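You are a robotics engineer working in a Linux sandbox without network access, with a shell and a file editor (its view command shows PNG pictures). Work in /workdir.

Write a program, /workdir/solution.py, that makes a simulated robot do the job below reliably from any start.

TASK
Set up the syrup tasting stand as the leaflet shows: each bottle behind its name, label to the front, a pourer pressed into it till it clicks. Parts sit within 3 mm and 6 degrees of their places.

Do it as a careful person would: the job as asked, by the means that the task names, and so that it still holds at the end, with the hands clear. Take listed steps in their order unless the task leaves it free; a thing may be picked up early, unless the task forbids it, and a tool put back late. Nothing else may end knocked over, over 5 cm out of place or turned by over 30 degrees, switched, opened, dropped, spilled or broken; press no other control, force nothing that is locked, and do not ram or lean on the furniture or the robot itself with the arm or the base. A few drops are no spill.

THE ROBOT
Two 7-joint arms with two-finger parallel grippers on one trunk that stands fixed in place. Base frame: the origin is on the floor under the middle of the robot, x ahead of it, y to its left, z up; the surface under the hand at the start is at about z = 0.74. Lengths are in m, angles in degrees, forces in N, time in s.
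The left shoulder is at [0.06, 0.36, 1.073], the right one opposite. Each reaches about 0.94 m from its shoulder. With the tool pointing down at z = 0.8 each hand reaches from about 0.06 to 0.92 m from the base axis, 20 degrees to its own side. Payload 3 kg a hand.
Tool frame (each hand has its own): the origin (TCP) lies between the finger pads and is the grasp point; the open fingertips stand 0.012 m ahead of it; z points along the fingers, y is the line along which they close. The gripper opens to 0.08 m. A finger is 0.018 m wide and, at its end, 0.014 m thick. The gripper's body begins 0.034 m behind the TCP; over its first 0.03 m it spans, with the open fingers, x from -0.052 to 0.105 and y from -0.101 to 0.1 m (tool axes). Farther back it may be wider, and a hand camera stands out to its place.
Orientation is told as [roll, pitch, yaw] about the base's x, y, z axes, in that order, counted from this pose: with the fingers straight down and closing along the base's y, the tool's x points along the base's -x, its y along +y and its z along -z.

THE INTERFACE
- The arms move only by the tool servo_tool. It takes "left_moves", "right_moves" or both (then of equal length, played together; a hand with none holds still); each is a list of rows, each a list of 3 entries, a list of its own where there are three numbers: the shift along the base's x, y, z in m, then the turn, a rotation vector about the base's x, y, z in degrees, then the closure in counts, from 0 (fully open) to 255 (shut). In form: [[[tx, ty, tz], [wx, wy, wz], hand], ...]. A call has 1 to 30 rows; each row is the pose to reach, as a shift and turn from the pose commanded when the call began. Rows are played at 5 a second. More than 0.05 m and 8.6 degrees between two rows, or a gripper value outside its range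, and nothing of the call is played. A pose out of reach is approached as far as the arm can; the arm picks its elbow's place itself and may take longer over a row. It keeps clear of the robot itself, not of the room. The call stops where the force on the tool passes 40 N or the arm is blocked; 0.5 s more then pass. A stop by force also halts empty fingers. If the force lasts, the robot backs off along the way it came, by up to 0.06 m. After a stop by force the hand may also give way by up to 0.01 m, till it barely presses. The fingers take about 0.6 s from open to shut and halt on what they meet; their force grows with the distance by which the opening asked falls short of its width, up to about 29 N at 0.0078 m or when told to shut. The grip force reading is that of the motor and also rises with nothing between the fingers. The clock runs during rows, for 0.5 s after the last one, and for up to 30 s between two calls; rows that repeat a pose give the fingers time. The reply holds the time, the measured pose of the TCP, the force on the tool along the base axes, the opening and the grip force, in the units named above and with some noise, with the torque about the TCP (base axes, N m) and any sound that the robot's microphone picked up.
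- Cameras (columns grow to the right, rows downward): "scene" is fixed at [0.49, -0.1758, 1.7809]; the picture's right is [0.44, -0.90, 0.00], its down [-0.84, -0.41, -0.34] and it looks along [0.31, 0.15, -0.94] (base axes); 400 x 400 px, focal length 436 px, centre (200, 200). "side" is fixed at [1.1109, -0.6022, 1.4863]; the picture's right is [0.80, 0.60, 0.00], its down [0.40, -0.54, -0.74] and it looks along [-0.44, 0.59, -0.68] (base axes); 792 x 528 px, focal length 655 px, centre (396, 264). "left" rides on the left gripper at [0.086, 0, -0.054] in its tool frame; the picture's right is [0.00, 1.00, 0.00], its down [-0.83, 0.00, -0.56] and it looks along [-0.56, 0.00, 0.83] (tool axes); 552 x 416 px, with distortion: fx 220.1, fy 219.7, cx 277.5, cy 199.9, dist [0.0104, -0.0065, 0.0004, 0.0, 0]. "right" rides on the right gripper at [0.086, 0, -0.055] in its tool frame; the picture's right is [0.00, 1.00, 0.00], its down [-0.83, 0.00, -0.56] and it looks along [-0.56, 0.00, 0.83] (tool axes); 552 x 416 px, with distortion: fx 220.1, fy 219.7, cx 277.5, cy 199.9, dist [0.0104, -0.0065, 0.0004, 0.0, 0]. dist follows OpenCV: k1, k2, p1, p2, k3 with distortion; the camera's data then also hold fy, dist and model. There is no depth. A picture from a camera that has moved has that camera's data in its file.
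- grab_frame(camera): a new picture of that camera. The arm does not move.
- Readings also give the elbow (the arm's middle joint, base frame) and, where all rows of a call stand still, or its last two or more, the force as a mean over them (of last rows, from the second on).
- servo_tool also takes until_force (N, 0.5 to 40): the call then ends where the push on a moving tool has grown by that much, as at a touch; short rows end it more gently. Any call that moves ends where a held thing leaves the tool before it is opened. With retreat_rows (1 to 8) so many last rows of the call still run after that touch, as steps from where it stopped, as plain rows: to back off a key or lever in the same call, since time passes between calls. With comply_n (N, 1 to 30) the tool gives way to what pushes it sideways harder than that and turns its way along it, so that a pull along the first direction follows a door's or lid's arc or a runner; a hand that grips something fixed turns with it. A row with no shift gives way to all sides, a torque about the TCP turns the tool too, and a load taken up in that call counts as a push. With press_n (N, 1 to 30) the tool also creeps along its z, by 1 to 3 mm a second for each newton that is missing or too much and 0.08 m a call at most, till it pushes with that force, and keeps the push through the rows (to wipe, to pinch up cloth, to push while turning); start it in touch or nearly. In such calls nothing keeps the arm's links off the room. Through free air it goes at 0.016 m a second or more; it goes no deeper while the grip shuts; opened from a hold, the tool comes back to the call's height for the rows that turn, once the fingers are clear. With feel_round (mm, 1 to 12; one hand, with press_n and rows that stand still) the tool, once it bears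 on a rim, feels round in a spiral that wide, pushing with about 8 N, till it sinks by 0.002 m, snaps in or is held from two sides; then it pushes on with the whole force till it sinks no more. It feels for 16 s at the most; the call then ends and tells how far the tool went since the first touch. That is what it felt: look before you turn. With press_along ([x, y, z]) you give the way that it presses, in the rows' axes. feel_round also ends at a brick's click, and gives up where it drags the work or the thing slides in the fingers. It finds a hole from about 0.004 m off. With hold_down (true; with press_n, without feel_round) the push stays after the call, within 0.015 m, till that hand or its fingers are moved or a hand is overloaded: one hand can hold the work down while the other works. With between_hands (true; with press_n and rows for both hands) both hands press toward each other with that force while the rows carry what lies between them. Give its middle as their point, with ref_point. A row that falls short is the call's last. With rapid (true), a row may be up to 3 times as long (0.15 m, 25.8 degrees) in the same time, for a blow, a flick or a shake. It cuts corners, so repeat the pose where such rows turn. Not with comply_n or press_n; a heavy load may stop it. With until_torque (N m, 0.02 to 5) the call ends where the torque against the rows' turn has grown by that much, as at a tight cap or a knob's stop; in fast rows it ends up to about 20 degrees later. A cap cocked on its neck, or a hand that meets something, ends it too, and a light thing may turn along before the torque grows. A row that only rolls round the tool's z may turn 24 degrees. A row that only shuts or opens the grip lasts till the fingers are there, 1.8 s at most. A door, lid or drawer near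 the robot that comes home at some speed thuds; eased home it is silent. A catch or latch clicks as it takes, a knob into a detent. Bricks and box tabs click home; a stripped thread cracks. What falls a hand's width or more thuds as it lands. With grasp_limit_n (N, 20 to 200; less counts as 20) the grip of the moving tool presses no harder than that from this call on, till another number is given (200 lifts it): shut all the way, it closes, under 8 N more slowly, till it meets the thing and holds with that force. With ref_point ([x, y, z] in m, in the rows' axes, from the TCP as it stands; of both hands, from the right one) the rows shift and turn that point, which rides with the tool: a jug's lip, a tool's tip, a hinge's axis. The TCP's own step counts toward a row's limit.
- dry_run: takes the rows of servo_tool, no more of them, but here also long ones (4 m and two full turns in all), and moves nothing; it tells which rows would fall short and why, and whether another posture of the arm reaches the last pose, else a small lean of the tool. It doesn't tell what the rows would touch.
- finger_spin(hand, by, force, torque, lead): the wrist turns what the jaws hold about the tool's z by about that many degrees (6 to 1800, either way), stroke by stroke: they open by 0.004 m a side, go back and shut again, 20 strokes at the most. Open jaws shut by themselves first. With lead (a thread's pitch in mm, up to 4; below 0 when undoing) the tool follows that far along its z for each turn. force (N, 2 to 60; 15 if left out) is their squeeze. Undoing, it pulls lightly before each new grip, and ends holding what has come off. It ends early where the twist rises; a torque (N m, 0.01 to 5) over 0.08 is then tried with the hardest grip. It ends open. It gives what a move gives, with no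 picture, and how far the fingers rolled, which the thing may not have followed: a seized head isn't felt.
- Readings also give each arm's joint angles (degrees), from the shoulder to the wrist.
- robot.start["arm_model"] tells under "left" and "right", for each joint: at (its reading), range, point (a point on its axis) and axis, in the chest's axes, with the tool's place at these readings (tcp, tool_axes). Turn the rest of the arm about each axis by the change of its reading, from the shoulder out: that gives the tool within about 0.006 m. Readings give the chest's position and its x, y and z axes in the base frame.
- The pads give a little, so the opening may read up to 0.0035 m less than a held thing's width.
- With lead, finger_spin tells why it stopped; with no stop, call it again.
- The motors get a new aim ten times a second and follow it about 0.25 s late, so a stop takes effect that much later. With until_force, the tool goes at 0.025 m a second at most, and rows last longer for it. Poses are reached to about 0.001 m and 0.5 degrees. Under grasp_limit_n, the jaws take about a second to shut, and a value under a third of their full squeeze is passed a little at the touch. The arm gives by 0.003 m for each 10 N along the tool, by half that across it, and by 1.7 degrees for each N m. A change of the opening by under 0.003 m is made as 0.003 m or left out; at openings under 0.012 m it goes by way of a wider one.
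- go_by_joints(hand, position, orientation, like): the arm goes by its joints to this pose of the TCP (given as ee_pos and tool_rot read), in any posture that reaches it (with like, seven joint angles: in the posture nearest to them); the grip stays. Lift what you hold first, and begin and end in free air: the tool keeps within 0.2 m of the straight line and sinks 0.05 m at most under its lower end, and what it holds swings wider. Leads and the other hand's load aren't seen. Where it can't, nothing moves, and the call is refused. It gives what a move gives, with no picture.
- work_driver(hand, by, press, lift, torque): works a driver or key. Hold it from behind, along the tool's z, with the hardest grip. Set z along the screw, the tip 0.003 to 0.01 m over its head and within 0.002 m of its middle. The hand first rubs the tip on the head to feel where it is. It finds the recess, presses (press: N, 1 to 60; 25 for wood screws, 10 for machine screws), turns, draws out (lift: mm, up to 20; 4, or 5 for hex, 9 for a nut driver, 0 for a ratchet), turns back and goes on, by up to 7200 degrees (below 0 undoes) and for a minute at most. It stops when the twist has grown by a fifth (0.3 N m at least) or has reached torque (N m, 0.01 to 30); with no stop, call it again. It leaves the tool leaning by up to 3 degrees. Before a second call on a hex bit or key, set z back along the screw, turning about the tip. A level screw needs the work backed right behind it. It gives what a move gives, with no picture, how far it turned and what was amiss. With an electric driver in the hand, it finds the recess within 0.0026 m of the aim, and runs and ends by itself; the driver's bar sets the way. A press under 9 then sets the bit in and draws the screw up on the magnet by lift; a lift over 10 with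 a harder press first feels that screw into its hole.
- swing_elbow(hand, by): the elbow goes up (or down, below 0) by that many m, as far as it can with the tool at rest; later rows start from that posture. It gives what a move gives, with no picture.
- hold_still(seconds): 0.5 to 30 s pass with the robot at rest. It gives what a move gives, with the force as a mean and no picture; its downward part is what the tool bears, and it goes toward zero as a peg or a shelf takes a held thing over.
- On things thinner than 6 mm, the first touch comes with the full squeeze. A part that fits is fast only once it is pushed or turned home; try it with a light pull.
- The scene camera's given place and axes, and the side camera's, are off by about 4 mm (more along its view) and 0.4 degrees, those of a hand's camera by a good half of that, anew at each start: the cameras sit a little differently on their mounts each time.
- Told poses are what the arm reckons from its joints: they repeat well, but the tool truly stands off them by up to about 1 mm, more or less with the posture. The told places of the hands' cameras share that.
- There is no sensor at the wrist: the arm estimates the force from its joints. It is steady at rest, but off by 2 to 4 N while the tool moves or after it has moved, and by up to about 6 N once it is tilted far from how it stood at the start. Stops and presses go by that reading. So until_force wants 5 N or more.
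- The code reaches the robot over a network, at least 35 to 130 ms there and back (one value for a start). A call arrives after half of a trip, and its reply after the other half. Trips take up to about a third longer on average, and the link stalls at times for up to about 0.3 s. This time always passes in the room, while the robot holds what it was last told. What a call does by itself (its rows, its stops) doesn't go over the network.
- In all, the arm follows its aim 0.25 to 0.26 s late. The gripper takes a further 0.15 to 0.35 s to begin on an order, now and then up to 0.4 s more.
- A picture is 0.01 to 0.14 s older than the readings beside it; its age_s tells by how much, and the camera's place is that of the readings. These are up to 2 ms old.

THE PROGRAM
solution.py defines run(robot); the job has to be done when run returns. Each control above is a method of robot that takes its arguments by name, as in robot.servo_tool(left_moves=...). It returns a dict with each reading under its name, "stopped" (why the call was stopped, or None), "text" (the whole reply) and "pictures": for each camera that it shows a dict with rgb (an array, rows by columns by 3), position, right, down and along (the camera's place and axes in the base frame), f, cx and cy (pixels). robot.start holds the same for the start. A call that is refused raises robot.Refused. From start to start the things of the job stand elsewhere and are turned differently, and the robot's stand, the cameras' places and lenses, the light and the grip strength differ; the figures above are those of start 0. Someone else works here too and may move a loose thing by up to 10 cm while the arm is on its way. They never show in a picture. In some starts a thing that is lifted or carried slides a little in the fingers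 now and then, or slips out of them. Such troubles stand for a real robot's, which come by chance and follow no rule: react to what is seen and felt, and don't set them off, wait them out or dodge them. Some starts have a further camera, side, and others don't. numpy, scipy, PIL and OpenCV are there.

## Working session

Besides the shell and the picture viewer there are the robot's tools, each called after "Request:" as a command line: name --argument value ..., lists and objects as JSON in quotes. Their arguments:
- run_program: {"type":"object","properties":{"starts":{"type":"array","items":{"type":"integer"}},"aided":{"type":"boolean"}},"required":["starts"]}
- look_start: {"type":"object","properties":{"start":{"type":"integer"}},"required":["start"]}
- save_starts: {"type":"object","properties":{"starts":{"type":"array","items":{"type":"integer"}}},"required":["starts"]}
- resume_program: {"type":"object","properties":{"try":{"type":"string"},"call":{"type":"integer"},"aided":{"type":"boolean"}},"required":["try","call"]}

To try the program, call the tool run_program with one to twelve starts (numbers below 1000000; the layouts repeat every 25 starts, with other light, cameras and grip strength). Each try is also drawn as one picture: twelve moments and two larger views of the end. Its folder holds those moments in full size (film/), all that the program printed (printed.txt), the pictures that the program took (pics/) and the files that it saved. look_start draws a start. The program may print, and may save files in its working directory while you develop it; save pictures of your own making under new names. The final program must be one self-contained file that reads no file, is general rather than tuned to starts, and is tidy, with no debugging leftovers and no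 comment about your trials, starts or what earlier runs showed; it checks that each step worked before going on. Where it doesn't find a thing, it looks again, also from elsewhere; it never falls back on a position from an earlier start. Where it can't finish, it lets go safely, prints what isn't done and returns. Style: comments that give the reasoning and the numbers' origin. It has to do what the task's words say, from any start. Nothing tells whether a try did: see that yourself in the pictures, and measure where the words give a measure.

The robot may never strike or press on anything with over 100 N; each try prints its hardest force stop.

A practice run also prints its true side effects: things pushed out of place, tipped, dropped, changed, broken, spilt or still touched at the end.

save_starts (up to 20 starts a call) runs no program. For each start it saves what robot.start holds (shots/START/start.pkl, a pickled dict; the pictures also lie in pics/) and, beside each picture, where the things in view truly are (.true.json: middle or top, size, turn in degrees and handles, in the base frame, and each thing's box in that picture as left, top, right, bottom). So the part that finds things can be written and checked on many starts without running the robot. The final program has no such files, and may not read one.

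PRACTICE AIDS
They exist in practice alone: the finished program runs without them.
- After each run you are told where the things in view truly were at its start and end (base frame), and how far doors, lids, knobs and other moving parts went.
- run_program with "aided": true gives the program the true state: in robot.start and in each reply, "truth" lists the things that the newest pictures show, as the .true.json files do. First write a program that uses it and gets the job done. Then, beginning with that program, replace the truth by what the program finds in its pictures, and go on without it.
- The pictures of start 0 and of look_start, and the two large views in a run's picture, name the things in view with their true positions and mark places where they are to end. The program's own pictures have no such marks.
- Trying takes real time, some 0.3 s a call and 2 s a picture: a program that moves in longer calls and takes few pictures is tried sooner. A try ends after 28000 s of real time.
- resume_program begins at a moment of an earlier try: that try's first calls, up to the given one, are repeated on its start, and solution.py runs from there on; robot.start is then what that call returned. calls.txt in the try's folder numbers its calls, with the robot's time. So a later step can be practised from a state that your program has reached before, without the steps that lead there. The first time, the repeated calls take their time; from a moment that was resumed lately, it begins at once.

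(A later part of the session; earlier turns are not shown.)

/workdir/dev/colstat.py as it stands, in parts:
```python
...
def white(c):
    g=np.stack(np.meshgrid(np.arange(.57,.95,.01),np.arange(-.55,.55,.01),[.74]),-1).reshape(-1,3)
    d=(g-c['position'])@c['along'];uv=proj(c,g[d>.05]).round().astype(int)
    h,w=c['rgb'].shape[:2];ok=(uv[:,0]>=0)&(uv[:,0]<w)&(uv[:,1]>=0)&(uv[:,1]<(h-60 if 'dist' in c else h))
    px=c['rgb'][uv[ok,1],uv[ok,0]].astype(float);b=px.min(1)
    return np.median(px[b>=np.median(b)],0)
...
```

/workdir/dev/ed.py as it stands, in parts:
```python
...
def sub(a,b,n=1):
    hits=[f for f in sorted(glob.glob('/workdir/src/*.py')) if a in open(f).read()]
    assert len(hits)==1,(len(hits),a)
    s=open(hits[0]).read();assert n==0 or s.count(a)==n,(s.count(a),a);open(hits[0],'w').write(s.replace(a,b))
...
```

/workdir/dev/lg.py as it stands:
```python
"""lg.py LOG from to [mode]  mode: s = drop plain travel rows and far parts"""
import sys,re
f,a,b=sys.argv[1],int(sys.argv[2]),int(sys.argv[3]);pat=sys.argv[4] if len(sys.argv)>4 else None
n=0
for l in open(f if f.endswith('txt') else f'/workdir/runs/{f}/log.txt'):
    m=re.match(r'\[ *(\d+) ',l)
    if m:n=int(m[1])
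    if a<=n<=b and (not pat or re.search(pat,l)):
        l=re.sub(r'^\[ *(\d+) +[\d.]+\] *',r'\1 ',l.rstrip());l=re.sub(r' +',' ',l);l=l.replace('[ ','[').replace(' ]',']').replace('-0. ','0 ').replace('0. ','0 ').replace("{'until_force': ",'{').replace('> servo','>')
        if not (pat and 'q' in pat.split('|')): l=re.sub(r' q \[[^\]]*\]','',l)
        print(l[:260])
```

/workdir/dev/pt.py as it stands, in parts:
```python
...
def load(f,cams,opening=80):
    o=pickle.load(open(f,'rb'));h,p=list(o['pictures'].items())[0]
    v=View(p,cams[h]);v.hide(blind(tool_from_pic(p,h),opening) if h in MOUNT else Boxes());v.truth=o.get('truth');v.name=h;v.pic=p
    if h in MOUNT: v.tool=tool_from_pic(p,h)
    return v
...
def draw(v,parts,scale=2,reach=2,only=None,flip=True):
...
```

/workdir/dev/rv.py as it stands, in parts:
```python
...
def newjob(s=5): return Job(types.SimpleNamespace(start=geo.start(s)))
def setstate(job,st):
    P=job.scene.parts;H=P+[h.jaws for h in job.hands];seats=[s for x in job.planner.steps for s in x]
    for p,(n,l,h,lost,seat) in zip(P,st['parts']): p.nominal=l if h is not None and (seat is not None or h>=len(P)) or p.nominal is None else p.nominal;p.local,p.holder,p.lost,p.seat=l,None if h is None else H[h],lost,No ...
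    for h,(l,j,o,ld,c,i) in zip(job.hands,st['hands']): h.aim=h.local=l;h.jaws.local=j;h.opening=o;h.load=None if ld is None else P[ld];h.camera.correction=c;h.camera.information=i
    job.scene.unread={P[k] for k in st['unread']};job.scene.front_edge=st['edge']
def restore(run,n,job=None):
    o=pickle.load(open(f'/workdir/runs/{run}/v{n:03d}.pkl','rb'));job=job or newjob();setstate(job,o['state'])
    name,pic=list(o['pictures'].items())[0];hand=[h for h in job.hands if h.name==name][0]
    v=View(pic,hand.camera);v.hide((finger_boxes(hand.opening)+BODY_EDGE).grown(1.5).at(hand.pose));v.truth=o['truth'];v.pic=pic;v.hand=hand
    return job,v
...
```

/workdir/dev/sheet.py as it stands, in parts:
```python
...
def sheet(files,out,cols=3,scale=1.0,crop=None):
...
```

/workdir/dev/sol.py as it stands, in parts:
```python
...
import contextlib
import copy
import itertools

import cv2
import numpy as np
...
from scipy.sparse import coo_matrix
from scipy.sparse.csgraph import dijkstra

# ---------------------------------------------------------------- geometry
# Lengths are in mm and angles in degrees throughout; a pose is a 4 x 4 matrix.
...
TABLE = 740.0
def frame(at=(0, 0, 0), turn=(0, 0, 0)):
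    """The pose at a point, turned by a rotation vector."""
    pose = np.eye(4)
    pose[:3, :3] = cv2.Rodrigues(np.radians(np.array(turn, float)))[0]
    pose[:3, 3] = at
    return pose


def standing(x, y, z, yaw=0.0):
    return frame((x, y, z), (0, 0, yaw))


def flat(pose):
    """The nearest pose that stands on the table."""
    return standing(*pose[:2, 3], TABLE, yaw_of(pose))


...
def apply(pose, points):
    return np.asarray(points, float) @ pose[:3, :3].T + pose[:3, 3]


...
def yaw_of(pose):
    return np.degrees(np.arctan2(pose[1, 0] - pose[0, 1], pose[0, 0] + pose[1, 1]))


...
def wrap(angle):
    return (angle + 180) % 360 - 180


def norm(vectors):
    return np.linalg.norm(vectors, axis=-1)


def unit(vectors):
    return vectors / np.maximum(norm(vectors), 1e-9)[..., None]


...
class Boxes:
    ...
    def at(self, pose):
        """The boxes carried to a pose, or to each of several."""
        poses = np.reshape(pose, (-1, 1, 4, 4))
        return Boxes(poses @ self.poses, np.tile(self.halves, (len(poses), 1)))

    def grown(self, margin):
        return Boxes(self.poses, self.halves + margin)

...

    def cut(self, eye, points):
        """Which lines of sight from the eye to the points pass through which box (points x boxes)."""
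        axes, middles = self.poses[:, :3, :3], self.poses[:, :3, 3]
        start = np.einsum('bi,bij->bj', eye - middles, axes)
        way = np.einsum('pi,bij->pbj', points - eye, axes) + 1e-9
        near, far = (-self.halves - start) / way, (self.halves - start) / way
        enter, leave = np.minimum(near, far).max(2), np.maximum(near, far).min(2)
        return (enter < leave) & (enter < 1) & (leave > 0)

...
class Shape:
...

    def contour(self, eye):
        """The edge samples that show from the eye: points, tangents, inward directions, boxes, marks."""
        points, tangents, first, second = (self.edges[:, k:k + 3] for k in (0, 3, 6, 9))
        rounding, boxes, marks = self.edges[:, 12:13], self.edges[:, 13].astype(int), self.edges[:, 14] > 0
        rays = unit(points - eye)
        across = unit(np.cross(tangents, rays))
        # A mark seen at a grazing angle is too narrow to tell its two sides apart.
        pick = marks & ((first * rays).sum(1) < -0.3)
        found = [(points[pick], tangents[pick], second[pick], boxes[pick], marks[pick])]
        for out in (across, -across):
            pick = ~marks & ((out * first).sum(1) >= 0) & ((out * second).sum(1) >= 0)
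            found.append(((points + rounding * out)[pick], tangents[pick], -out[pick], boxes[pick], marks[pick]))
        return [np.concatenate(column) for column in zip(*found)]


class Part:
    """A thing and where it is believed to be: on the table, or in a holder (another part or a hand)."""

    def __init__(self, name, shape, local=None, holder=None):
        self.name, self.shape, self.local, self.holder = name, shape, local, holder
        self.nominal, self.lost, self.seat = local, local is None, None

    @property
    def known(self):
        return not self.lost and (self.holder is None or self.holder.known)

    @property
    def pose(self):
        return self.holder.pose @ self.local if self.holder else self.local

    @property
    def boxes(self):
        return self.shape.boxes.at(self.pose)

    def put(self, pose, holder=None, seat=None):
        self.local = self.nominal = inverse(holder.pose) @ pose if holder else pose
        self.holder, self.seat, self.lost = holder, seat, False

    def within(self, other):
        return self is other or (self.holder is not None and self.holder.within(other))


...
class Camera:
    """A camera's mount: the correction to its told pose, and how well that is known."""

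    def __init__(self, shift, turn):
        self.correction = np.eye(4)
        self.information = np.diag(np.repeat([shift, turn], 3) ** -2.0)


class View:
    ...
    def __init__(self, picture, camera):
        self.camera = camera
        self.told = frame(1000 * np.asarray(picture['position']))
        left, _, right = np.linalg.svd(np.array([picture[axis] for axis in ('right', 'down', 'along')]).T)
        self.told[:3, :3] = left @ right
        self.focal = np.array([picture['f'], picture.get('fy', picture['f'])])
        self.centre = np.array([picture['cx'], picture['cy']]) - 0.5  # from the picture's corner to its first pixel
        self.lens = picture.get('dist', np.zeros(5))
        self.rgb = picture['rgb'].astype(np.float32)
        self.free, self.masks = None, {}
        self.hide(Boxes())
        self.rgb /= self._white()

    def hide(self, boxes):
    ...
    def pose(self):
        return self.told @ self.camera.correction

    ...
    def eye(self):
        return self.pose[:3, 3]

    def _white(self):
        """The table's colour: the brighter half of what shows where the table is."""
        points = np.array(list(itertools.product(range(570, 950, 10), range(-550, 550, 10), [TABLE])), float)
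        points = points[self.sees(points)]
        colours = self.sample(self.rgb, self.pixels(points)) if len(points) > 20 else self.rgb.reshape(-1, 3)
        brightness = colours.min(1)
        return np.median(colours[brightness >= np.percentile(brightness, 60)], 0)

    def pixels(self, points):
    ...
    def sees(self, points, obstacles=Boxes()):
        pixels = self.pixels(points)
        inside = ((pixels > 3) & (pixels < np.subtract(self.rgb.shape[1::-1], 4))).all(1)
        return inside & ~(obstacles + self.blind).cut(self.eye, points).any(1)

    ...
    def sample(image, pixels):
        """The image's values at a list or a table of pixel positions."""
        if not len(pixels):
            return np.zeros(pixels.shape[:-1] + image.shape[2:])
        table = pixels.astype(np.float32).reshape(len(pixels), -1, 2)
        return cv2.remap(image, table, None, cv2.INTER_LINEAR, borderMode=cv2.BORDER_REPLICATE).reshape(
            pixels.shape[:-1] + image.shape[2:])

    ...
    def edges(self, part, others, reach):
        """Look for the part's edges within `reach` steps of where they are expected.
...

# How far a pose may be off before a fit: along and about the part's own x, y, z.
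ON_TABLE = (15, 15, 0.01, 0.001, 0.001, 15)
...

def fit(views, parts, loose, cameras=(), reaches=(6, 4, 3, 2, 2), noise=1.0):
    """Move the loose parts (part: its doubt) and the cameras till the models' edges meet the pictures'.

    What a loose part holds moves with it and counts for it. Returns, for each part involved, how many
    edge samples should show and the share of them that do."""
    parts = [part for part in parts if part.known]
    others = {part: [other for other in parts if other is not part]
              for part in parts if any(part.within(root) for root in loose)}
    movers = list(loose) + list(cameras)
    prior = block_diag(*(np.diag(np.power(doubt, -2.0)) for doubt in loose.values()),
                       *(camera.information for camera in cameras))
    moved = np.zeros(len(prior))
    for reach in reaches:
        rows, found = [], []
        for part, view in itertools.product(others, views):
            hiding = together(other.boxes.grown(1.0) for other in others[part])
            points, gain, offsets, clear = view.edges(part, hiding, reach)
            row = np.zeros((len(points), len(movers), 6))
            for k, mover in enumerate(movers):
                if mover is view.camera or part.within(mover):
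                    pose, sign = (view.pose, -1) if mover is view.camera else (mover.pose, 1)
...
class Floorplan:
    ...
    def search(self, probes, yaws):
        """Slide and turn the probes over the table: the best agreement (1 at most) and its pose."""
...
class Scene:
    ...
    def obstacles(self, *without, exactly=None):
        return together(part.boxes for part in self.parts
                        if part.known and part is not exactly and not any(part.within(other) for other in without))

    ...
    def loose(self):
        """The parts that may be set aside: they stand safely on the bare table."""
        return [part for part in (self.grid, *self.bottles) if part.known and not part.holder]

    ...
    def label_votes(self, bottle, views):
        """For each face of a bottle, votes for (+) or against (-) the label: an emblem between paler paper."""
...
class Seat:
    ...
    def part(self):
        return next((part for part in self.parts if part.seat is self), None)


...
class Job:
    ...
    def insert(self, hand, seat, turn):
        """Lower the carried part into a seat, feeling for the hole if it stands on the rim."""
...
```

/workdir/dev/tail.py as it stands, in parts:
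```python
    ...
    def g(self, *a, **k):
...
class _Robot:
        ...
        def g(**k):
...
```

View /workdir/v/a.png

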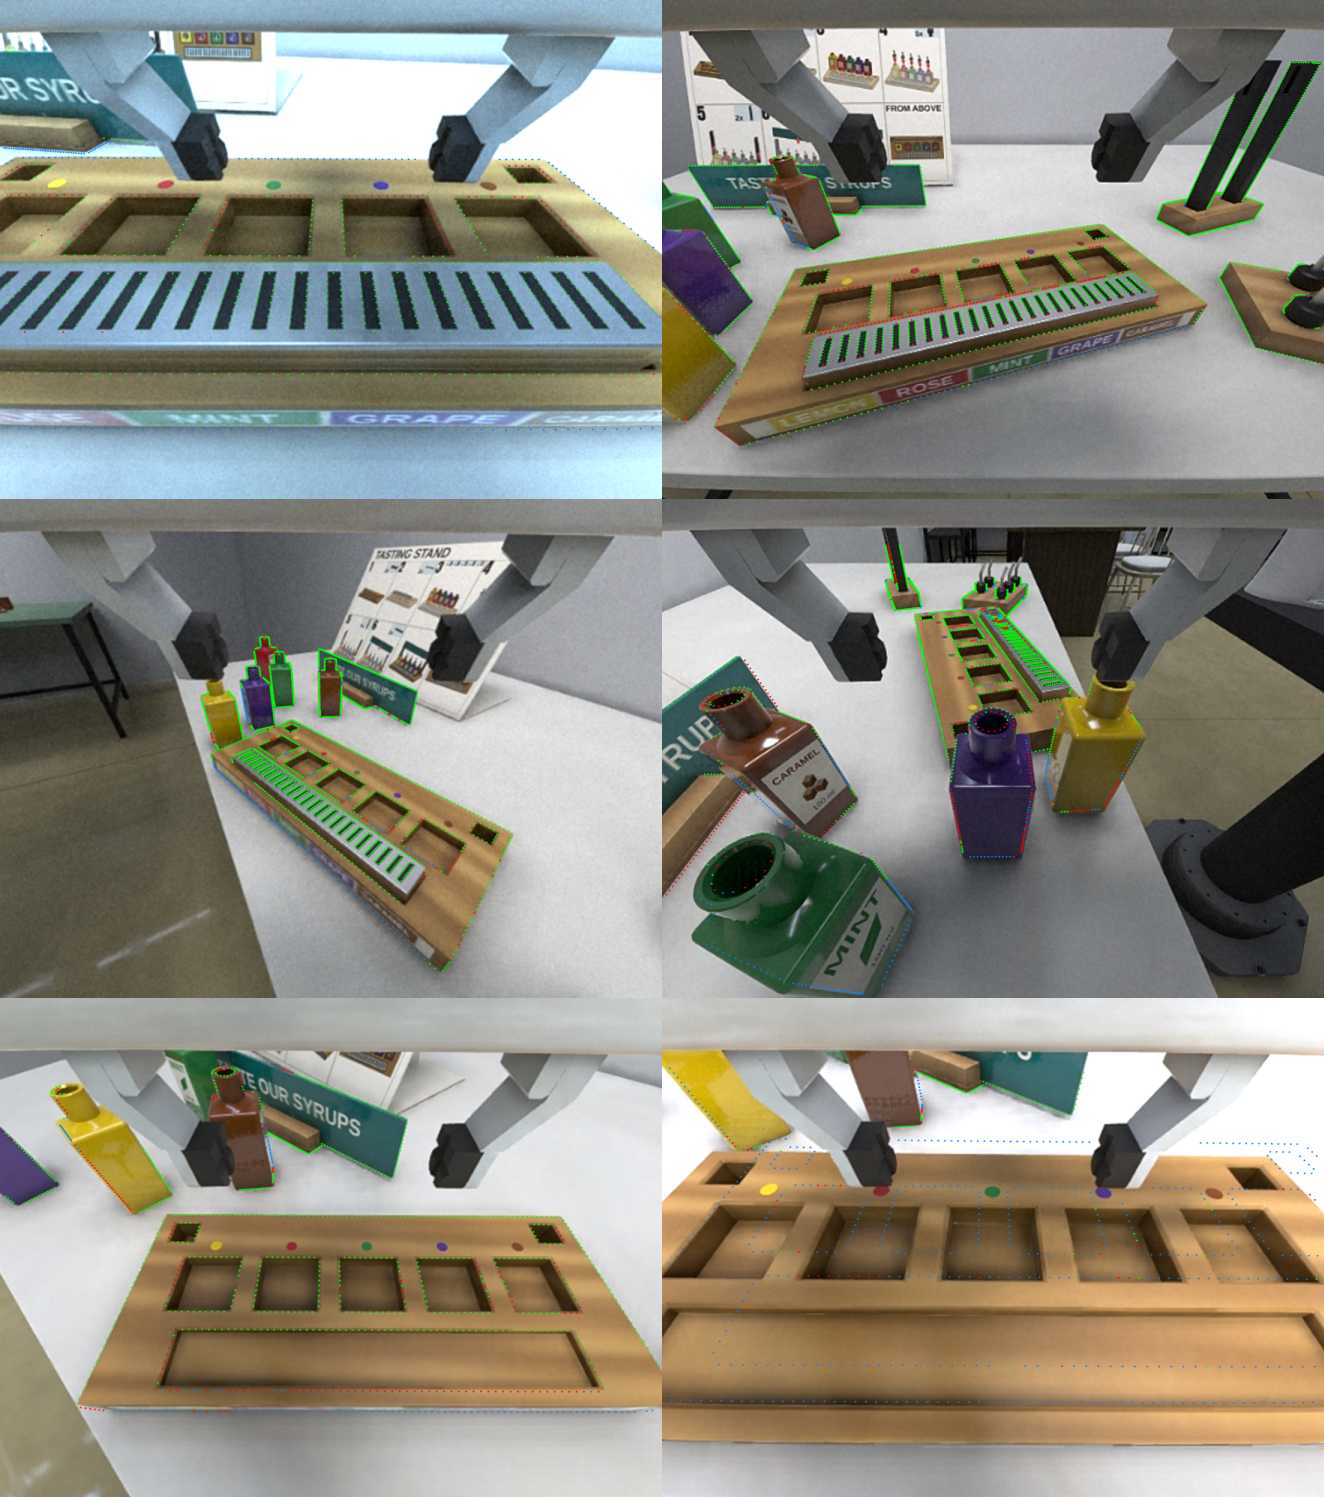

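```bash
cd /workdir && cat > /tmp/w.py <<'E'
import sys;sys.path.insert(0,'/workdir/dev')
from rv import *
job=newjob()
for run in ('014_start43','014_start31','014_start26'):
    out={'left':[],'right':[]}
    for f in sorted(glob.glob(f'runs/{run}/v*.pkl')):
        n=int(f[-7:-4]);job,v=restore(run,n,job)
        raw=v.pic['rgb'].astype(float)
        pts=np.array(list(itertools.product(range(570,950,10),range(-550,550,10),[TABLE])),float)
        pts=pts[v.sees(pts,job.scene.obstacles().grown(10))]
        if len(pts)<10: continue
        c=v.sample(raw.astype(np.float32),v.pixels(pts));b=c.min(1);w=np.median(c[b>=np.percentile(b,60)],0)
        used=raw[200,200]/np.maximum(v.rgb[200,200],1e-6)
        out[v.hand.name].append(f'{n}:{w[0]/w[1]:.2f}/{w[2]/w[1]:.2f}/{w[1]:.0f}'+('' if np.abs(used/w-1).max()<.06 else f'(used {used[0]/used[1]:.2f}/{used[2]/used[1]:.2f}/{used[1]:.0f})'))
    for k in out: print(run,k,' '.join(out[k]))
E
python3 /tmp/w.py; python3 dev/lg.py 014_start36 20 60 'label|^\[.*= |look #' | head -40
```

```text
014_start43 left 1:1.04/0.97/199 2:1.04/0.97/190 3:1.04/0.97/191 4:1.04/0.97/190 5:1.04/0.97/203 11:1.04/0.97/187 15:1.04/0.96/186 19:1.04/0.97/186 20:1.04/0.97/197 23:1.04/0.97/187 24:1.04/0.97/204 27:1.04/0.96/189 28:1.04/0.97/192 31:1.04/0.97/203 32:1.04/0.97/186 35:1.04/0.96/198(used 1.04/0.96/182) 37:1.04/0.97/206 38:1.04/0.97/235(used 1.04/0.96/201) 39:1.04/0.97/155 40:1.04/0.96/212(used 1.04/0.96/187) 41:1.04/0.97/185 42:1.04/0.97/184 43:1.04/0.97/195
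014_start43 right 6:1.01/0.97/165 7:1.01/0.97/187 8:1.01/0.97/181 9:1.02/0.98/177 10:1.02/0.98/168 12:1.02/0.97/158(used 1.02/0.97/146) 13:1.02/0.97/157(used 1.02/0.96/132) 14:1.01/0.98/149(used 1.02/0.97/130) 16:1.01/0.97/158 17:1.01/0.98/192(used 1.02/0.97/174) 18:1.02/0.97/191(used 1.25/0.86/119) 21:1.02/0.98/199(used 1.03/0.97/181) 22:1.02/0.98/186(used 1.24/0.87/115) 25:1.01/0.98/211(used 1.02/0.97/190) 26:1.01/0.97/167(used 1.25/0.86/104) 29:1.02/0.97/193(used 1.02/0.98/176) 30:1.01/0.97/184(used 1.23/0.87/116) 33:1.02/0.97/176(used 1.02/0.97/159) 34:1.02/0.97/162(used 1.03/0.96/131) 36:1.02/0.97/169(used 1.02/0.97/156) 44:1.02/0.98/171
014_start31 left 1:1.02/0.93/180 2:1.02/0.94/193 3:1.02/0.94/174 4:1.01/0.93/191 5:1.01/0.93/193 11:1.02/0.93/181(used 1.02/0.94/158) 12:1.02/0.94/175(used 1.03/0.92/163) 13:1.02/0.94/184(used 1.02/0.94/166) 17:1.02/0.93/192(used 1.02/0.93/177) 18:1.03/0.93/170(used 1.02/0.93/148) 19:1.02/0.94/170(used 1.02/0.94/159) 21:1.02/0.93/184(used 1.03/0.93/160) 22:1.02/0.93/177(used 1.02/0.91/127) 23:1.03/0.93/181(used 1.02/0.91/134) 27:1.02/0.94/185(used 1.02/0.94/173) 28:1.02/0.93/176 29:1.01/0.94/194 30:1.02/0.94/195(used 1.02/0.94/178) 31:1.02/0.94/183 32:1.01/0.94/186
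014_start31 right 6:1.02/0.93/178 7:1.02/0.93/164 8:1.02/0.93/194 9:1.02/0.93/173 10:1.03/0.93/174 14:1.02/0.93/175(used 1.02/0.93/164) 15:1.02/0.93/190(used 1.03/0.93/171) 16:1.01/0.92/194(used 1.01/0.93/181) 20:1.02/0.93/174(used 1.02/0.93/161) 24:1.02/0.93/178 25:1.02/0.92/167(used 1.02/0.93/156) 26:1.03/0.93/167(used 1.02/0.92/145)
014_start26 left 1:0.95/0.98/173 2:0.95/0.99/163 3:0.96/0.99/166 4:0.95/0.98/178 5:0.95/0.99/172 11:0.95/0.99/182(used 0.96/0.99/166) 12:0.95/1.00/167 13:0.96/0.99/153(used 0.97/0.99/134) 14:0.95/0.99/181(used 0.95/1.00/163) 15:0.96/0.99/188(used 0.95/0.99/163) 16:0.95/0.99/178 17:0.96/0.98/179(used 0.97/0.97/104) 18:0.95/0.99/188(used 0.95/0.99/136) 19:0.96/0.99/186 20:0.95/0.98/171(used 0.96/0.98/160) 23:0.96/0.99/184 24:0.96/0.99/183(used 0.96/0.99/171) 25:0.95/0.99/170 26:0.95/0.99/174 27:0.95/0.99/171(used 0.96/0.99/153) 28:0.95/0.99/175 29:0.96/0.99/180(used 0.95/0.98/160) 30:0.96/0.99/172(used 0.96/0.99/152) 33:0.96/0.99/191(used 0.95/0.98/166) 34:0.96/0.99/182(used 0.95/0.99/170) 35:0.95/0.99/170 36:0.95/0.99/174 52:0.95/0.99/177 53:0.95/0.99/183 58:0.95/0.99/187 59:0.95/0.99/187 60:0.96/0.99/196(used 0.96/0.98/180) 61:0.96/0.99/178(used 0.96/0.98/163) 62:0.95/0.99/177 63:0.95/0.99/182 64:0.95/0.99/164
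014_start26 right 6:0.96/0.98/174 7:0.96/0.98/176 8:0.96/0.98/193 9:0.96/0.98/167 10:0.96/0.97/156 21:0.97/0.97/181(used 0.97/0.97/160) 22:0.97/0.98/179(used 1.01/0.98/132) 31:0.96/0.98/155(used 0.96/0.98/142) 32:0.96/0.98/169(used 0.96/0.98/157) 37:0.96/0.98/183 38:0.96/0.98/178 39:0.96/0.98/175 40:0.96/0.98/183 41:0.96/0.98/171 42:0.96/0.98/167 43:0.96/0.98/171 44:0.96/0.98/168 45:0.96/0.98/169 46:0.96/0.98/168 47:0.96/0.98/174 48:0.96/0.98/168 49:0.96/0.98/180 50:0.96/0.98/163 51:0.96/0.98/175 54:0.96/0.98/211(used 0.96/0.97/196) 55:0.96/0.98/192 56:0.96/0.98/189 57:0.96/0.97/170
20 look #9 right (660.2,-30.3,1000.2 y14.9 l0.0) open 80.1
22 look #10 right (659.8,-29.9,999.4 y104.9 l0.2) open 80.1
22 = True 1.2s
22 = True 1.1s
22 = True 1.7s
22 = True 0.6s
22 = True 0.6s
22 = True 0.7s
22 = True 0.6s
22 = True 0.6s
22 = True 1.4s
22 = True 1.3s
22 = True 1.1s
22 = True 1.1s
22 find_label lemon bottle .
22 read_label lemon bottle .
22 = 6.3478534460191325 0.0s
22 find_label rose bottle .
22 read_label rose bottle .
22 = 2.645007208999135 0.0s
22 find_label mint bottle .
22 read_label mint bottle .
22 = 0.0 0.0s
26 look #11 left (730.1,343.2,898.2 y-119.9 l19.8) open 80.1
26 read_label mint bottle .
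26 = 1.0 0.0s
26 find_label grape bottle .
26 read_label grape bottle .
26 = 0.9143928601985363 0.0s
26 find_label caramel bottle .
26 read_label caramel bottle .
26 = 1.0 0.0s
26 = None 15.7s
29 look #12 right (584.9,-44.2,866.9 y93.1 l9.8) open 80.1
31 look #13 right (584.7,-44.7,790.2 y92.7 l10.2) open 80.1
35 = (584.9,-44.5,790.0 y92.9 l10.0) 1.9s
40 look #14 right (784.3,-68.2,809.1 y-10.0 l10.4) open 29.4
49 look #15 left (789.3,9.1,942.9 y-80.1 l20.2) open 80.1
53 look #16 right (729.2,-72.3,1038.7 y-20.1 l0.2) open 80.1
53 = None 3.1s
```

```bash
cd /workdir && cat > /tmp/w.py <<'E'
import sys;sys.path.insert(0,'/workdir/dev')
from rv import *
run='014_start36';V=[]
job,_=restore(run,11);cams=[(h.camera.correction) for h in job.hands]
for n in range(1,12):
    j,v=restore(run,n,newjob());v.camera=[h for h in job.hands if h.name==v.hand.name][0].camera;V.append(v)
b=job.scene.bottles[2];print(yaw_of(b.pose),b.pose[:3,3])
for n,v in enumerate(V,1): print(n,job.scene.label_votes(b,[v]))
sheet([draw(V[k],job.scene.parts,2) for k in (0,1,10)],'v/a.png',2,0.7)
E
python3 /tmp/w.py
```

```text
88.86660644453588 [730.6  321.82 740.  ]
1 [ 0.    0.   -0.03  0.  ]
2 [ 0.  0. -1.  0.]
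3 [ 0.    0.    0.   -0.98]
4 [ 0.    0.   -0.58 -1.  ]
5 [0. 0. 0. 0.]
6 [0. 0. 0. 0.]
7 [0. 0. 0. 0.]
8 [0. 0. 0. 0.]
9 [ 0.    0.   -0.28 -0.94]
10 [0. 0. 0. 0.]
11 [0. 1. 0. 0.]
```

View /workdir/v/a.png

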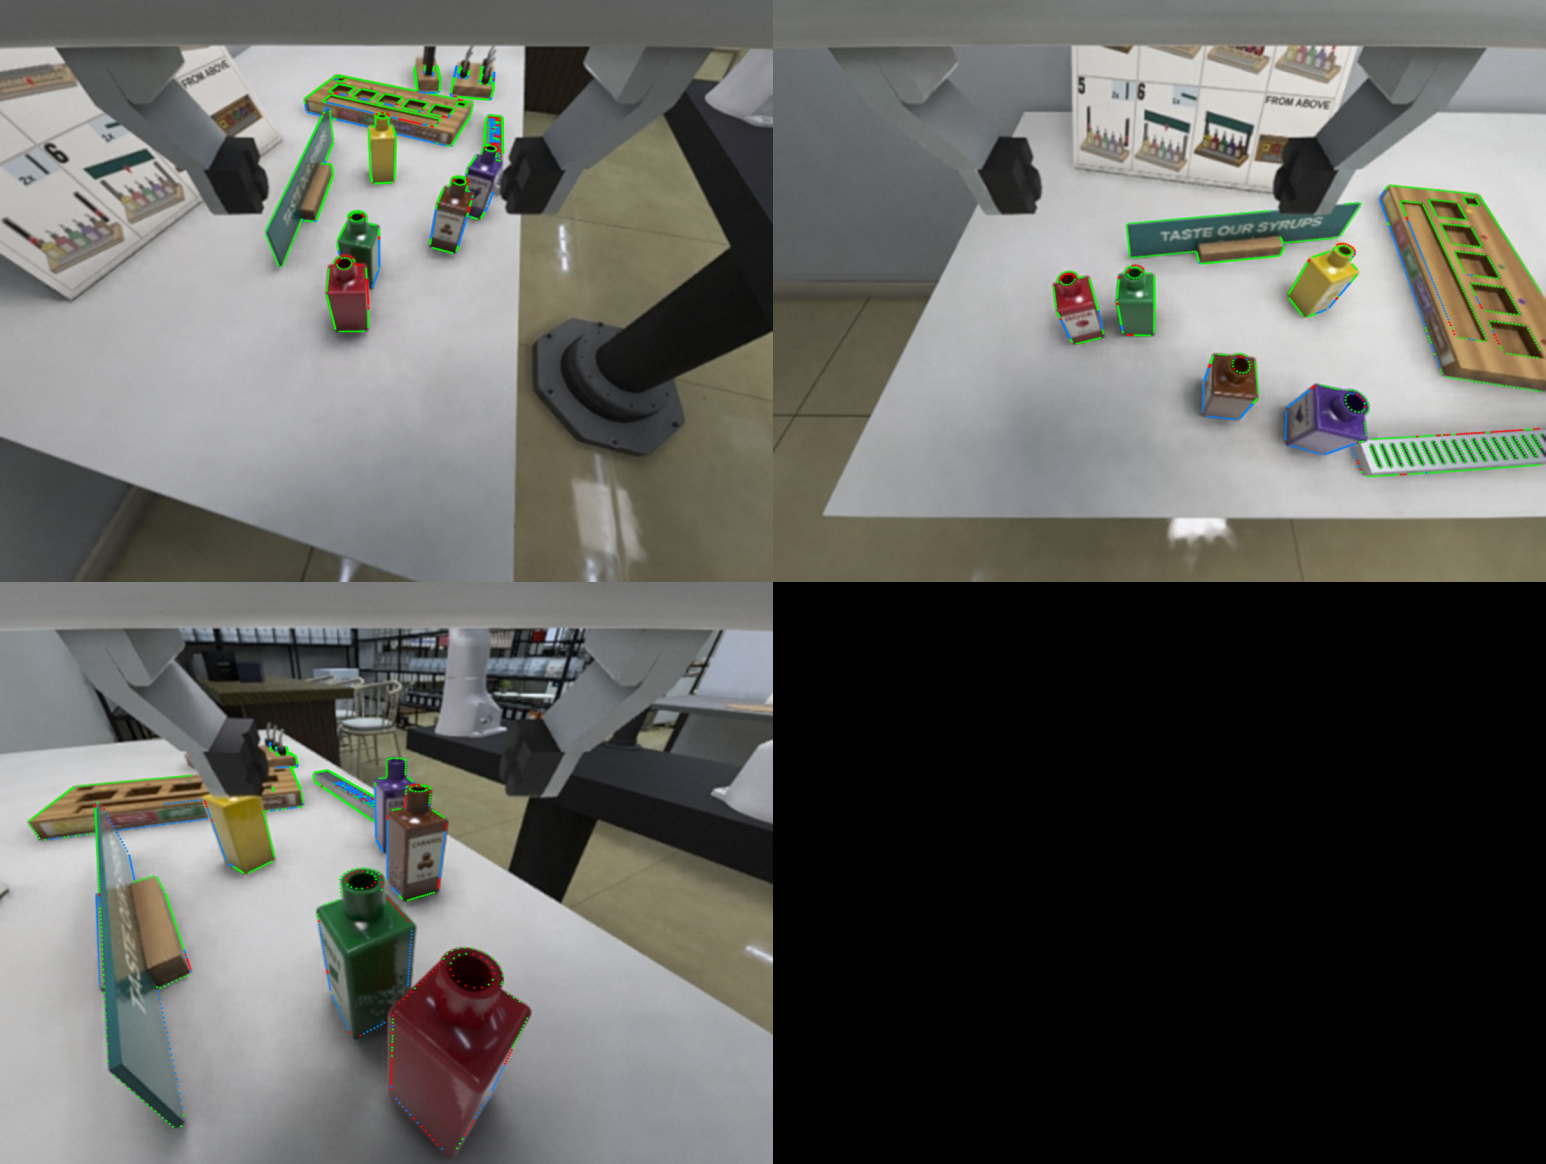

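```bash
cd /workdir && cat > /tmp/w.py <<'E'
import sys;sys.path.insert(0,'/workdir/dev')
from rv import *
job=newjob();D=[]
for run in sorted(glob.glob('runs/01[34]_*')):
    run=run[5:];fs=sorted(glob.glob(f'runs/{run}/v*.pkl'))
    if len(fs)<11: continue
    st=pickle.load(open(fs[10],'rb'))['state'];whites={}
    for f in fs:
        n=int(f[-7:-4]);job,v=restore(run,n,job)
        if n<=10: setstate(job,st)
        raw=v.pic['rgb'].astype(np.float32)
        if v.hand.name not in whites: whites[v.hand.name]=raw.mean((0,1))/v.rgb.mean((0,1))
        v.rgb=raw/whites[v.hand.name]
        for b in job.scene.bottles:
            T=[t for t in v.truth if t['name'].startswith(b.name.split()[0])]
            if not T or not b.known or T[0].get('tilt',0)>15 or norm(apply(b.pose,(0,0,49))-1000*np.array(T[0]['centre']))>4: continue
            others=job.scene.obstacles(b).grown(2)
            for q in range(4):
                face=b.pose@standing(0,0,0,90*q)
                pts=apply(face,[(x,-19.2,z) for z in np.arange(70,5,-1.) for x in np.arange(-18,18.1,1)])
                core=apply(face,[(x+dx,-20,z) for x in (-12,0,12) for dx in(-1.5,1.5) for z in (37,40,43)])
                sight=v.eye-core.mean(0);c=unit(sight)@-face[:3,1]
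                if c>0.2 and norm(sight)<800 and v.sees(core,others).all():
                    D.append(dict(run=run,n=n,name=b.name,c=c,d=norm(sight),label=abs(wrap(yaw_of(face)-T[0]['yaw']))<30,im=v.sample(v.rgb,v.pixels(pts)).reshape(65,37,3),vis=v.sees(pts,others).reshape(65,37)))
pickle.dump(D,open('/tmp/lab.pkl','wb'));print(len(D),sum(d['label'] for d in D))
ims=[]
for name in [b.name for b in job.scene.bottles]:
    ims.append(np.mean([d['im'] for d in D if d['name']==name and d['label'] and d['d']<300 and d['c']>.4],0))
cv2.imwrite('v/a.png',cv2.resize(np.clip(np.hstack(ims)[...,::-1]*300,0,255).astype(np.uint8),None,fx=6,fy=6,interpolation=cv2.INTER_NEAREST))
E
python3 /tmp/w.py
```

```text
1981 813
```

View /workdir/v/a.png

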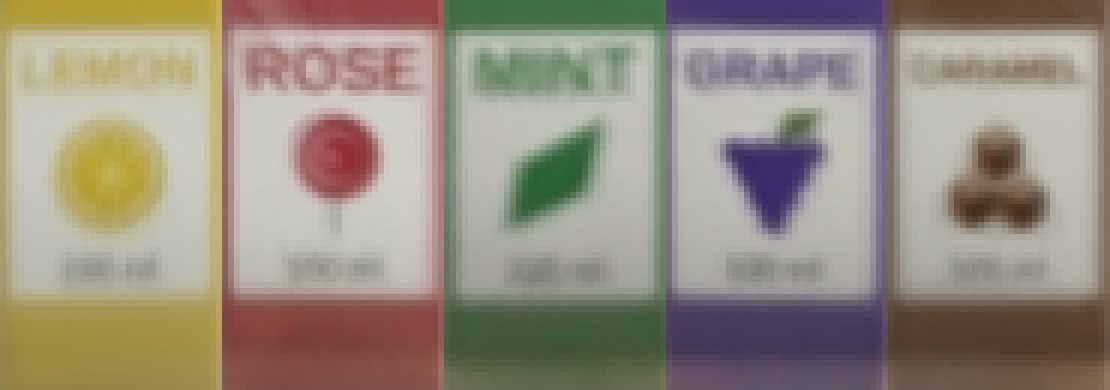

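```bash
cd /workdir && cat > /tmp/w2.py <<'E'
import pickle,numpy as np
np.set_printoptions(precision=2,suppress=True,linewidth=200)
D=pickle.load(open('/tmp/lab.pkl','rb'))
def P(d,xs,zs): return np.array([d['im'][70-z,x+18] for x in xs for z in zs]).min(1)
def V(d,xs,zs): return all(d['vis'][70-z,x+18] for x in xs for z in zs)
def old(d): l,m,r=[P(d,[x-1,x+2],(37,40,43)).mean()+.05 for x in(-12,0,12)];return np.log(min(l,r)/m)
def new(d,k=.05,zs=(30,35,40,45,50),foot=(13,15,17)):
    l,r=[np.median(P(d,[x-1,x+1],zs))+k for x in(-12,12)];m=np.median(P(d,(-2,0,2),(39,41,43)))+k;f=np.median(P(d,(-10,0,10),foot))+k
    return np.log(min(l,r)/max(m,f)) if foot else np.log(min(l,r)/m)
def nofoot(d,k=.15):
    l,r=[np.median(P(d,[x-1,x+1],(34,40,46)))+k for x in(-12,12)];m=np.median(P(d,(-2,0,2),(39,41,43)))+k
    return np.log(min(l,r)/m)
def ring(d,k=.15):
    s=[P(d,[x-1,x,x+1],(z-2,z,z+2)).mean()+k for x in(-12,12) for z in(32,48)];m=P(d,(-2,0,2),(39,41,43)).mean()+k
    return np.log(min(s)/m)
def diff(d):
    s=[P(d,[x-1,x,x+1],(z-2,z,z+2)).mean() for x in(-12,12) for z in(32,48)];m=P(d,(-2,0,2),(39,41,43)).mean()
    return min(s)-m
for name,f in(('old',old),('new',new),('new.15',lambda d:new(d,.15)),('nofoot',nofoot),('ring',ring),('ring.05',lambda d:ring(d,.05)),('diff',diff)):
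    for sel,g in(('good',lambda d:d['c']>.35 and d['d']<480),('rest',lambda d:not(d['c']>.35 and d['d']<480))):
        S=[d for d in D if g(d) and V(d,(-12,12),(15,30,50) if 'new' in name else(30,50))]
        a=np.array([f(d) for d in S]);L=np.array([d['label'] for d in S])
        print(name,sel,len(S),'label',np.percentile(a[L],[0,.5,1,2,5,20,50]),'plain',np.percentile(a[~L],[50,90,98,99,99.5,100]))
E
python3 /tmp/w2.py
```

```text
old good 1191 label [-0.37 -0.1   0.08  0.28  0.41  0.64  0.83] plain [-0.03  0.03  0.18  0.24  0.31  0.59]
old rest 693 label [-1.03 -0.48 -0.3  -0.2  -0.09  0.31  0.71] plain [-0.05  0.05  0.24  0.31  0.36  0.6 ]
new good 1089 label [-0.44  0.03  0.11  0.2   0.31  0.61  0.8 ] plain [-0.04  0.01  0.11  0.14  0.17  0.39]
new rest 590 label [-1.08 -0.42 -0.35 -0.22 -0.12  0.18  0.64] plain [-0.07  0.01  0.14  0.17  0.19  0.33]
new.15 good 1089 label [-0.38  0.02  0.09  0.16  0.26  0.51  0.65] plain [-0.03  0.    0.07  0.09  0.1   0.26]
new.15 rest 590 label [-0.82 -0.35 -0.29 -0.19 -0.1   0.16  0.51] plain [-0.05  0.01  0.1   0.11  0.11  0.22]
nofoot good 1191 label [-0.39  0.05  0.16  0.22  0.44  0.6   0.72] plain [-0.02  0.02  0.1   0.14  0.19  0.36]
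nofoot rest 693 label [-0.79 -0.34 -0.27 -0.14 -0.01  0.33  0.63] plain [-0.05  0.03  0.18  0.28  0.33  0.48]
ring good 1191 label [-0.32 -0.01  0.08  0.17  0.37  0.54  0.67] plain [-0.04 -0.    0.06  0.08  0.12  0.29]
ring rest 693 label [-0.83 -0.36 -0.31 -0.26 -0.14  0.26  0.57] plain [-0.09 -0.    0.1   0.17  0.19  0.25]
ring.05 good 1191 label [-0.38 -0.01  0.1   0.2   0.44  0.67  0.84] plain [-0.06 -0.    0.09  0.13  0.22  0.43]
ring.05 rest 693 label [-1.1  -0.44 -0.37 -0.31 -0.17  0.32  0.72] plain [-0.12 -0.01  0.16  0.27  0.3   0.47]
diff good 1191 label [-0.22 -0.01  0.05  0.11  0.19  0.26  0.34] plain [-0.02 -0.    0.02  0.02  0.03  0.09]
diff rest 693 label [-0.37 -0.23 -0.19 -0.16 -0.07  0.15  0.28] plain [-0.04 -0.    0.03  0.04  0.05  0.08]
```

```bash
cd /workdir && cat > /tmp/w3.py <<'E'
import re,glob,numpy as np,collections
np.set_printoptions(precision=2,suppress=True,linewidth=200)
D=collections.defaultdict(list);F=collections.defaultdict(list)
for f in sorted(glob.glob('runs/014_*/log.txt')):
    mode=None;ins=False
    for l in open(f):
        if l.startswith('['):
            mode='2v' if 'fit 2v' in l else '1v' if re.search(r'fit 1v #\d+: *$',l) else None
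            if mode=='1v': first=True
            continue
        m=re.match(r' +([a-z ]+) d\[(.*?)\]\[(.*?)\] n(\d+) s([\d.]+)',l)
        if m and mode=='2v' and '31' not in f:
            k='bottle' if 'bottle' in m[1] else m[1];D[k].append([*map(float,m[2].split()),*map(float,m[3].split()),int(m[4]),float(m[5])])
for k,v in D.items():
    v=np.array(v);print(k,len(v));print('  p99|d|',np.percentile(np.abs(v[:,:6]),98,0),'max',np.abs(v[:,:6]).max(0),'mean',v[:,:6].mean(0));print('  n',np.percentile(v[:,6],[0,5,50]),'s',np.percentile(v[:,7],[0,2,10,50]))
E
python3 /tmp/w3.py; grep -h -A3 "press_n': 30" runs/014_start25/log.txt | head -8 | cut -c1-250;  python3 dev/lg.py 014_start25 215 240 '>|fill' | cut -c1-170
```

```text
base 48
  p99|d| [0.6  1.01 0.   0.   0.   0.21] max [0.6 1.1 0.  0.  0.  0.3] mean [ 0.02  0.13  0.    0.    0.   -0.03]
  n [1984.  2059.4 2533.5] s [0.78 0.79 0.79 0.84]
drip grid 48
  p99|d| [0.82 1.62 1.61 1.52 0.41 0.21] max [1.1 1.9 1.7 1.9 0.6 0.3] mean [-0.06  0.4  -0.84 -0.2  -0.05  0.01]
  n [ 982.   989.7 1058. ] s [0.95 0.96 0.97 0.99]
bottle 140
  p99|d| [1.7  2.47 1.8  1.74 0.92 3.78] max [2.4 2.9 3.3 2.1 1.7 5.1] mean [ 0.06 -0.52  0.11 -0.28  0.01  0.07]
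  n [113.  141.9 177.5] s [0.39 0.42 0.55 0.64]
pourer 105
  p99|d| [2.11 2.08 2.99 1.59 1.   3.38] max [2.6 3.  5.4 2.1 1.6 5.5] mean [-0.04  0.01 -0.88 -0.26 -0.06  0.08]
  n [44.  48.2 58. ] s [0.5  0.56 0.73 0.92]
post 28
  p99|d| [0.95 1.68 1.37 0.29 0.45 3.08] max [1.  2.  1.8 0.4 0.5 3.3] mean [-0.05  0.22  0.33  0.01 -0.04 -0.39]
  n [142.  152.4 188.5] s [0.53 0.57 0.69 0.86]
sign 7
  p99|d| [1.14 2.49 2.44 1.54 0.29 0.19] max [1.2 2.6 2.5 1.6 0.3 0.2] mean [ 0.37  1.43 -1.79  0.87 -0.04 -0.03]
  n [344.  344.3 348. ] s [0.82 0.82 0.84 0.86]
[ 203  420.9]      > servo r 10r {'press_n': 30, 'press_along': [0, 0, -1]} [ 661.5 -152.9  877.3] [ 0.1 -0.9  9.3] F [-8.1 -1.4 29.2] w6.0 q [ 15  29   4 108  -3  42  12]  heard: snap
[ 203  420.9]      TEXT right joints allow a turn about the tool's z of: [140.0, -250.0] | heard: snap
[ 204  421.9]      > servo r 2r  [ 661.2 -152.9  877.4] [ 0.1 -0.9  9.3] F [-3.7 -0.6 14.5] w6.0 q [ 15  29   4 109  -3  42  12] 
[ 205  423.0]      > servo r 2r  [ 661.  -153.   877.4] [ 0.  -0.9  9.3] F [-1.6  0.   7.3] w6.0 q [ 15  29   4 109  -3  42  12] 
--
[ 226  460.1]      > servo r 10r {'press_n': 30, 'press_along': [0, 0, -1]} [653.  -97.5 877.7] [ 0.  -0.4  9.7] F [-7.3 -2.8 30.4] w6.0 q [ 19  31   5 105  -4  44  17]  heard: snap
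[ 226  460.1]      TEXT right joints allow a turn about the tool's z of: [130.0, -250.0] | heard: snap
[ 227  461.1]      > servo r 2r  [652.6 -97.9 877.7] [ 0.  -0.6  9.7] F [-2.5 -0.5 13.9] w6.0 q [ 19  31   5 105  -4  44  17] 
215 > r 3r [626.9 -316.6 843.7] [-0.3 0.1 -36.6] F [-1.6 -0.3 -0.2] w16.1
216 > r 1r [626.9 -316.6 843.6] [-0.3 0.1 -36.6] F [-1.8 -0.5 -0.1] w16.1
217 > r 13r {7.0} [626.8 -316.5 790.1] [-0.3 0.1 -36.6] F [-0.8 -0.2 0.1] w16.1
218 > r 1r [626.8 -316.5 790.2] [-0.3 0.1 -36.6] F [-0.9 -0.3 0.2] w6.0
219 > r 9r [626.8 -317. 843.1] [-0.3 0.1 -36.6] F [-1.4 -0.3 -1.7] w6.0
220 > r 6r [626.1 -317.2 975.6] [-0.3 0.1 -36.6] F [-0.6 -1. -1.1] w6.0
221 > r 9r [650.6 -98.2 975.3] [-0.2 0.1 9.3] F [-1.1 -0.3 -1.2] w6.0
222 > r 4r [651. -99. 915.3] [-0.2 0.1 9.2] F [-2.2 0.5 1.1] w6.0
224 > r 6r {7.0} [650.8 -98.8 897.6] [-0.2 0.1 9.7] F [-1.4 0.2 -0.1] w6.0
225 > r 16r {7.0} [651.4 -98. 879.] [-0.2 0.1 9.7] F [-2.1 -0.2 0.6] w6.0 stopped in row 15 (right hand): the force on the tool changed by as much as was asked; the comma
226 > r 10r {'press_n': 30, 'press_along': [0, 0, -1]} [653. -97.5 877.7] [0 -0.4 9.7] F [-7.3 -2.8 30.4] w6.0 heard: snap
227 > r 2r [652.6 -97.9 877.7] [0 -0.6 9.7] F [-2.5 -0.5 13.9] w6.0
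228 > r 2r [652.4 -97.8 877.9] [-0.1 -0.5 9.7] F [-0.8 -0.4 6.8] w6.0
229 > r 2r [651.2 -98.2 877.8] [-0.1 -0.4 9.7] F [0 -0.1 3.2] w6.0
230 > r 2r [651. -98.2 877.7] [-0.1 -0.3 9.7] F [-0.7 -0.3 3.4] w6.0
231 > r 2r [651.3 -98.1 877.8] [-0.2 -0.1 9.7] F [-1.1 -0.5 2.4] w6.0
232 > r 1r [651.1 -99.1 876.7] [0.1 0.3 9.7] F [-1.6 -0.3 -0.2] w16.1
233 > r 7r [651.2 -98.4 930.5] [0.2 0.3 9.7] F [-1.7 0.9 -0.7] w16.1
233 fill right pourer G(0.0,0.0,41.5 y90.0 l0.0)w6 turn 0 cost 0.0
234 > r 5r [601.1 -192. 930.2] [0 0.2 -3.] F [-1.6 -0.8 0.3] w80.1
235 > r 7r [600.2 -353.5 865.7] [0.4 0.4 -36.8] F [-0.4 -0.2 -0.4] w80.1
237 > r 3r [599.7 -352.6 843.5] [-0.1 -0.2 -36.7] F [-1.9 0.3 -0.3] w80.1
239 > r 3r [599.7 -352.7 842.7] [-0.1 -0.2 -37.] F [-1.7 0.1 -0.6] w16.4
240 > r 1r [599.7 -352.7 842.7] [-0.1 -0.2 -37.] F [-1.6 0 -0.5] w16.4
```

```bash
cd /workdir && cp -r src src_014 && cat dev/ed.py && cat > /tmp/e.py <<'E'
import sys;sys.path.insert(0,'/workdir/dev')
from ed import *
sub('''import copy
import itertools
''','''import copy
import functools
import itertools
''')
sub('''from scipy.sparse.csgraph import dijkstra
''','''from scipy.sparse.csgraph import dijkstra
from scipy.spatial.transform import Rotation
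''')
sub('''    def cut(self, eye, points):''','''    def contain(self, points):
        local = np.einsum('pbi,bij->pbj', points[:, None] - self.poses[:, :3, 3], self.poses[:, :3, :3])
        return (np.abs(local) <= self.halves).all(2).any(1)

    def limits(self):
        """The least and the greatest x, y and z."""
        corners = self.corners().reshape(-1, 3)
        return np.array([corners.min(0), corners.max(0)])

    def cut(self, eye, points):''')
sub('''    def contour(self, eye):''','''    def cloud(self):
        """Probes for a search in any attitude: just inside the edges, and well outside them."""
        if not self.colour:
            return self.probes
        rows = self.edges[self.edges[:, 14] == 0]
        rows = rows[::len(rows) // 70 + 1]
        points, first, second, rounding = rows[:, :3], rows[:, 6:9], rows[:, 9:12], rows[:, 12:13]
        outside = np.vstack([points + (rounding + 9) * face for face in (first, second)])
        return [(self.colour, points - 2 * (first + second), 1.0),
                (self.colour, outside[~self.boxes.grown(6).contain(outside)], -0.3)]

    def resting(self, turn=(0, 0, 0)):
        """The pose in which the shape, turned so, rests on z = 0 with its middle over the origin."""
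        low, high = self.boxes.at(frame(turn=turn)).limits()
        return frame((*-(low + high)[:2] / 2, -low[2]), turn)

    def contour(self, eye):''')
sub('''    @property
    def pose(self):
        return self.holder.pose @ self.local if self.holder else self.local
''','''    @property
    def stands(self):
        """Whether it is upright on the bare table."""
        return self.known and not self.holder and np.allclose(self.local, flat(self.local), atol=0.02)

    @property
    def pose(self):
        return self.holder.pose @ self.local if self.holder else self.local
''')
# ---- vision
sub('''    """A camera's mount: the correction to its told pose, and how well that is known."""

    def __init__(self, shift, turn):
        self.correction = np.eye(4)
''','''    """A camera's traits: the correction to its told pose, how well that is known, and how it shows white."""

    def __init__(self, shift, turn):
        self.correction, self.white = np.eye(4), None
''')
sub('''        self.rgb /= self._white()
''','''        # The cast stays the same for a camera, and its first picture is mostly of the table.
        if camera.white is None:
            camera.white = self._white()
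        self.rgb /= camera.white
''')
sub('''        points = points[self.sees(points)]
        colours = self.sample(self.rgb, self.pixels(points)) if len(points) > 20 else self.rgb.reshape(-1, 3)
''','''        colours = self.sample(self.rgb, self.pixels(points[self.sees(points)]))
''')
cut('# How far a pose may be off before a fit','def fit(','''# How far a pose may be off before a fit: along and about x, y and z. For a part in a holder these are
# its own axes, for others the robot's.
TUMBLED = (6, 6, 6, 8, 8, 8)
ON_TABLE = (15, 15, 1e-3, 1e-4, 1e-4, 15)
NUDGED = (3, 3, 1e-3, 1e-4, 1e-4, 3)
STAYED = (1.5, 1.5, 1e-3, 1e-4, 1e-4, 1)
PLAY = (0.6, 0.6, 0.1, 0.05, 0.05, 0.2)  # in a hole


''')
sub('''    prior = block_diag(*(np.diag(np.power(doubt, -2.0)) for doubt in loose.values()),
                       *(camera.information for camera in cameras))
''','''    prior = block_diag(*(np.diag(np.power(doubt, -2.0)) for doubt in loose.values()),
                       *(camera.information for camera in cameras))
    axes = {part: np.eye(3) if part.holder else part.pose[:3, :3] for part in loose}
''')
E
grep -n "def sub" -A8 dev/ed.py | head -30
```

```text
import glob
def sub(a,b,n=1):
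    hits=[f for f in sorted(glob.glob('/workdir/src/*.py')) if a in open(f).read()]
    assert len(hits)==1,(len(hits),a)
    s=open(hits[0]).read();assert n==0 or s.count(a)==n,(s.count(a),a);open(hits[0],'w').write(s.replace(a,b))
def cut(a,b,new):
    """replace from a up to (not including) b"""
    hits=[f for f in sorted(glob.glob('/workdir/src/*.py')) if a in open(f).read()]
    assert len(hits)==1,(len(hits),a)
    s=open(hits[0]).read();assert s.count(a)==1,a;i=s.index(a);j=s.index(b,i+1) if b else len(s);open(hits[0],'w').write(s[:i]+new+s[j:])
2:def sub(a,b,n=1):
3-    hits=[f for f in sorted(glob.glob('/workdir/src/*.py')) if a in open(f).read()]
4-    assert len(hits)==1,(len(hits),a)
5-    s=open(hits[0]).read();assert n==0 or s.count(a)==n,(s.count(a),a);open(hits[0],'w').write(s.replace(a,b))
6-def cut(a,b,new):
7-    """replace from a up to (not including) b"""
8-    hits=[f for f in sorted(glob.glob('/workdir/src/*.py')) if a in open(f).read()]
9-    assert len(hits)==1,(len(hits),a)
10-    s=open(hits[0]).read();assert s.count(a)==1,a;i=s.index(a);j=s.index(b,i+1) if b else len(s);open(hits[0],'w').write(s[:i]+new+s[j:])
```

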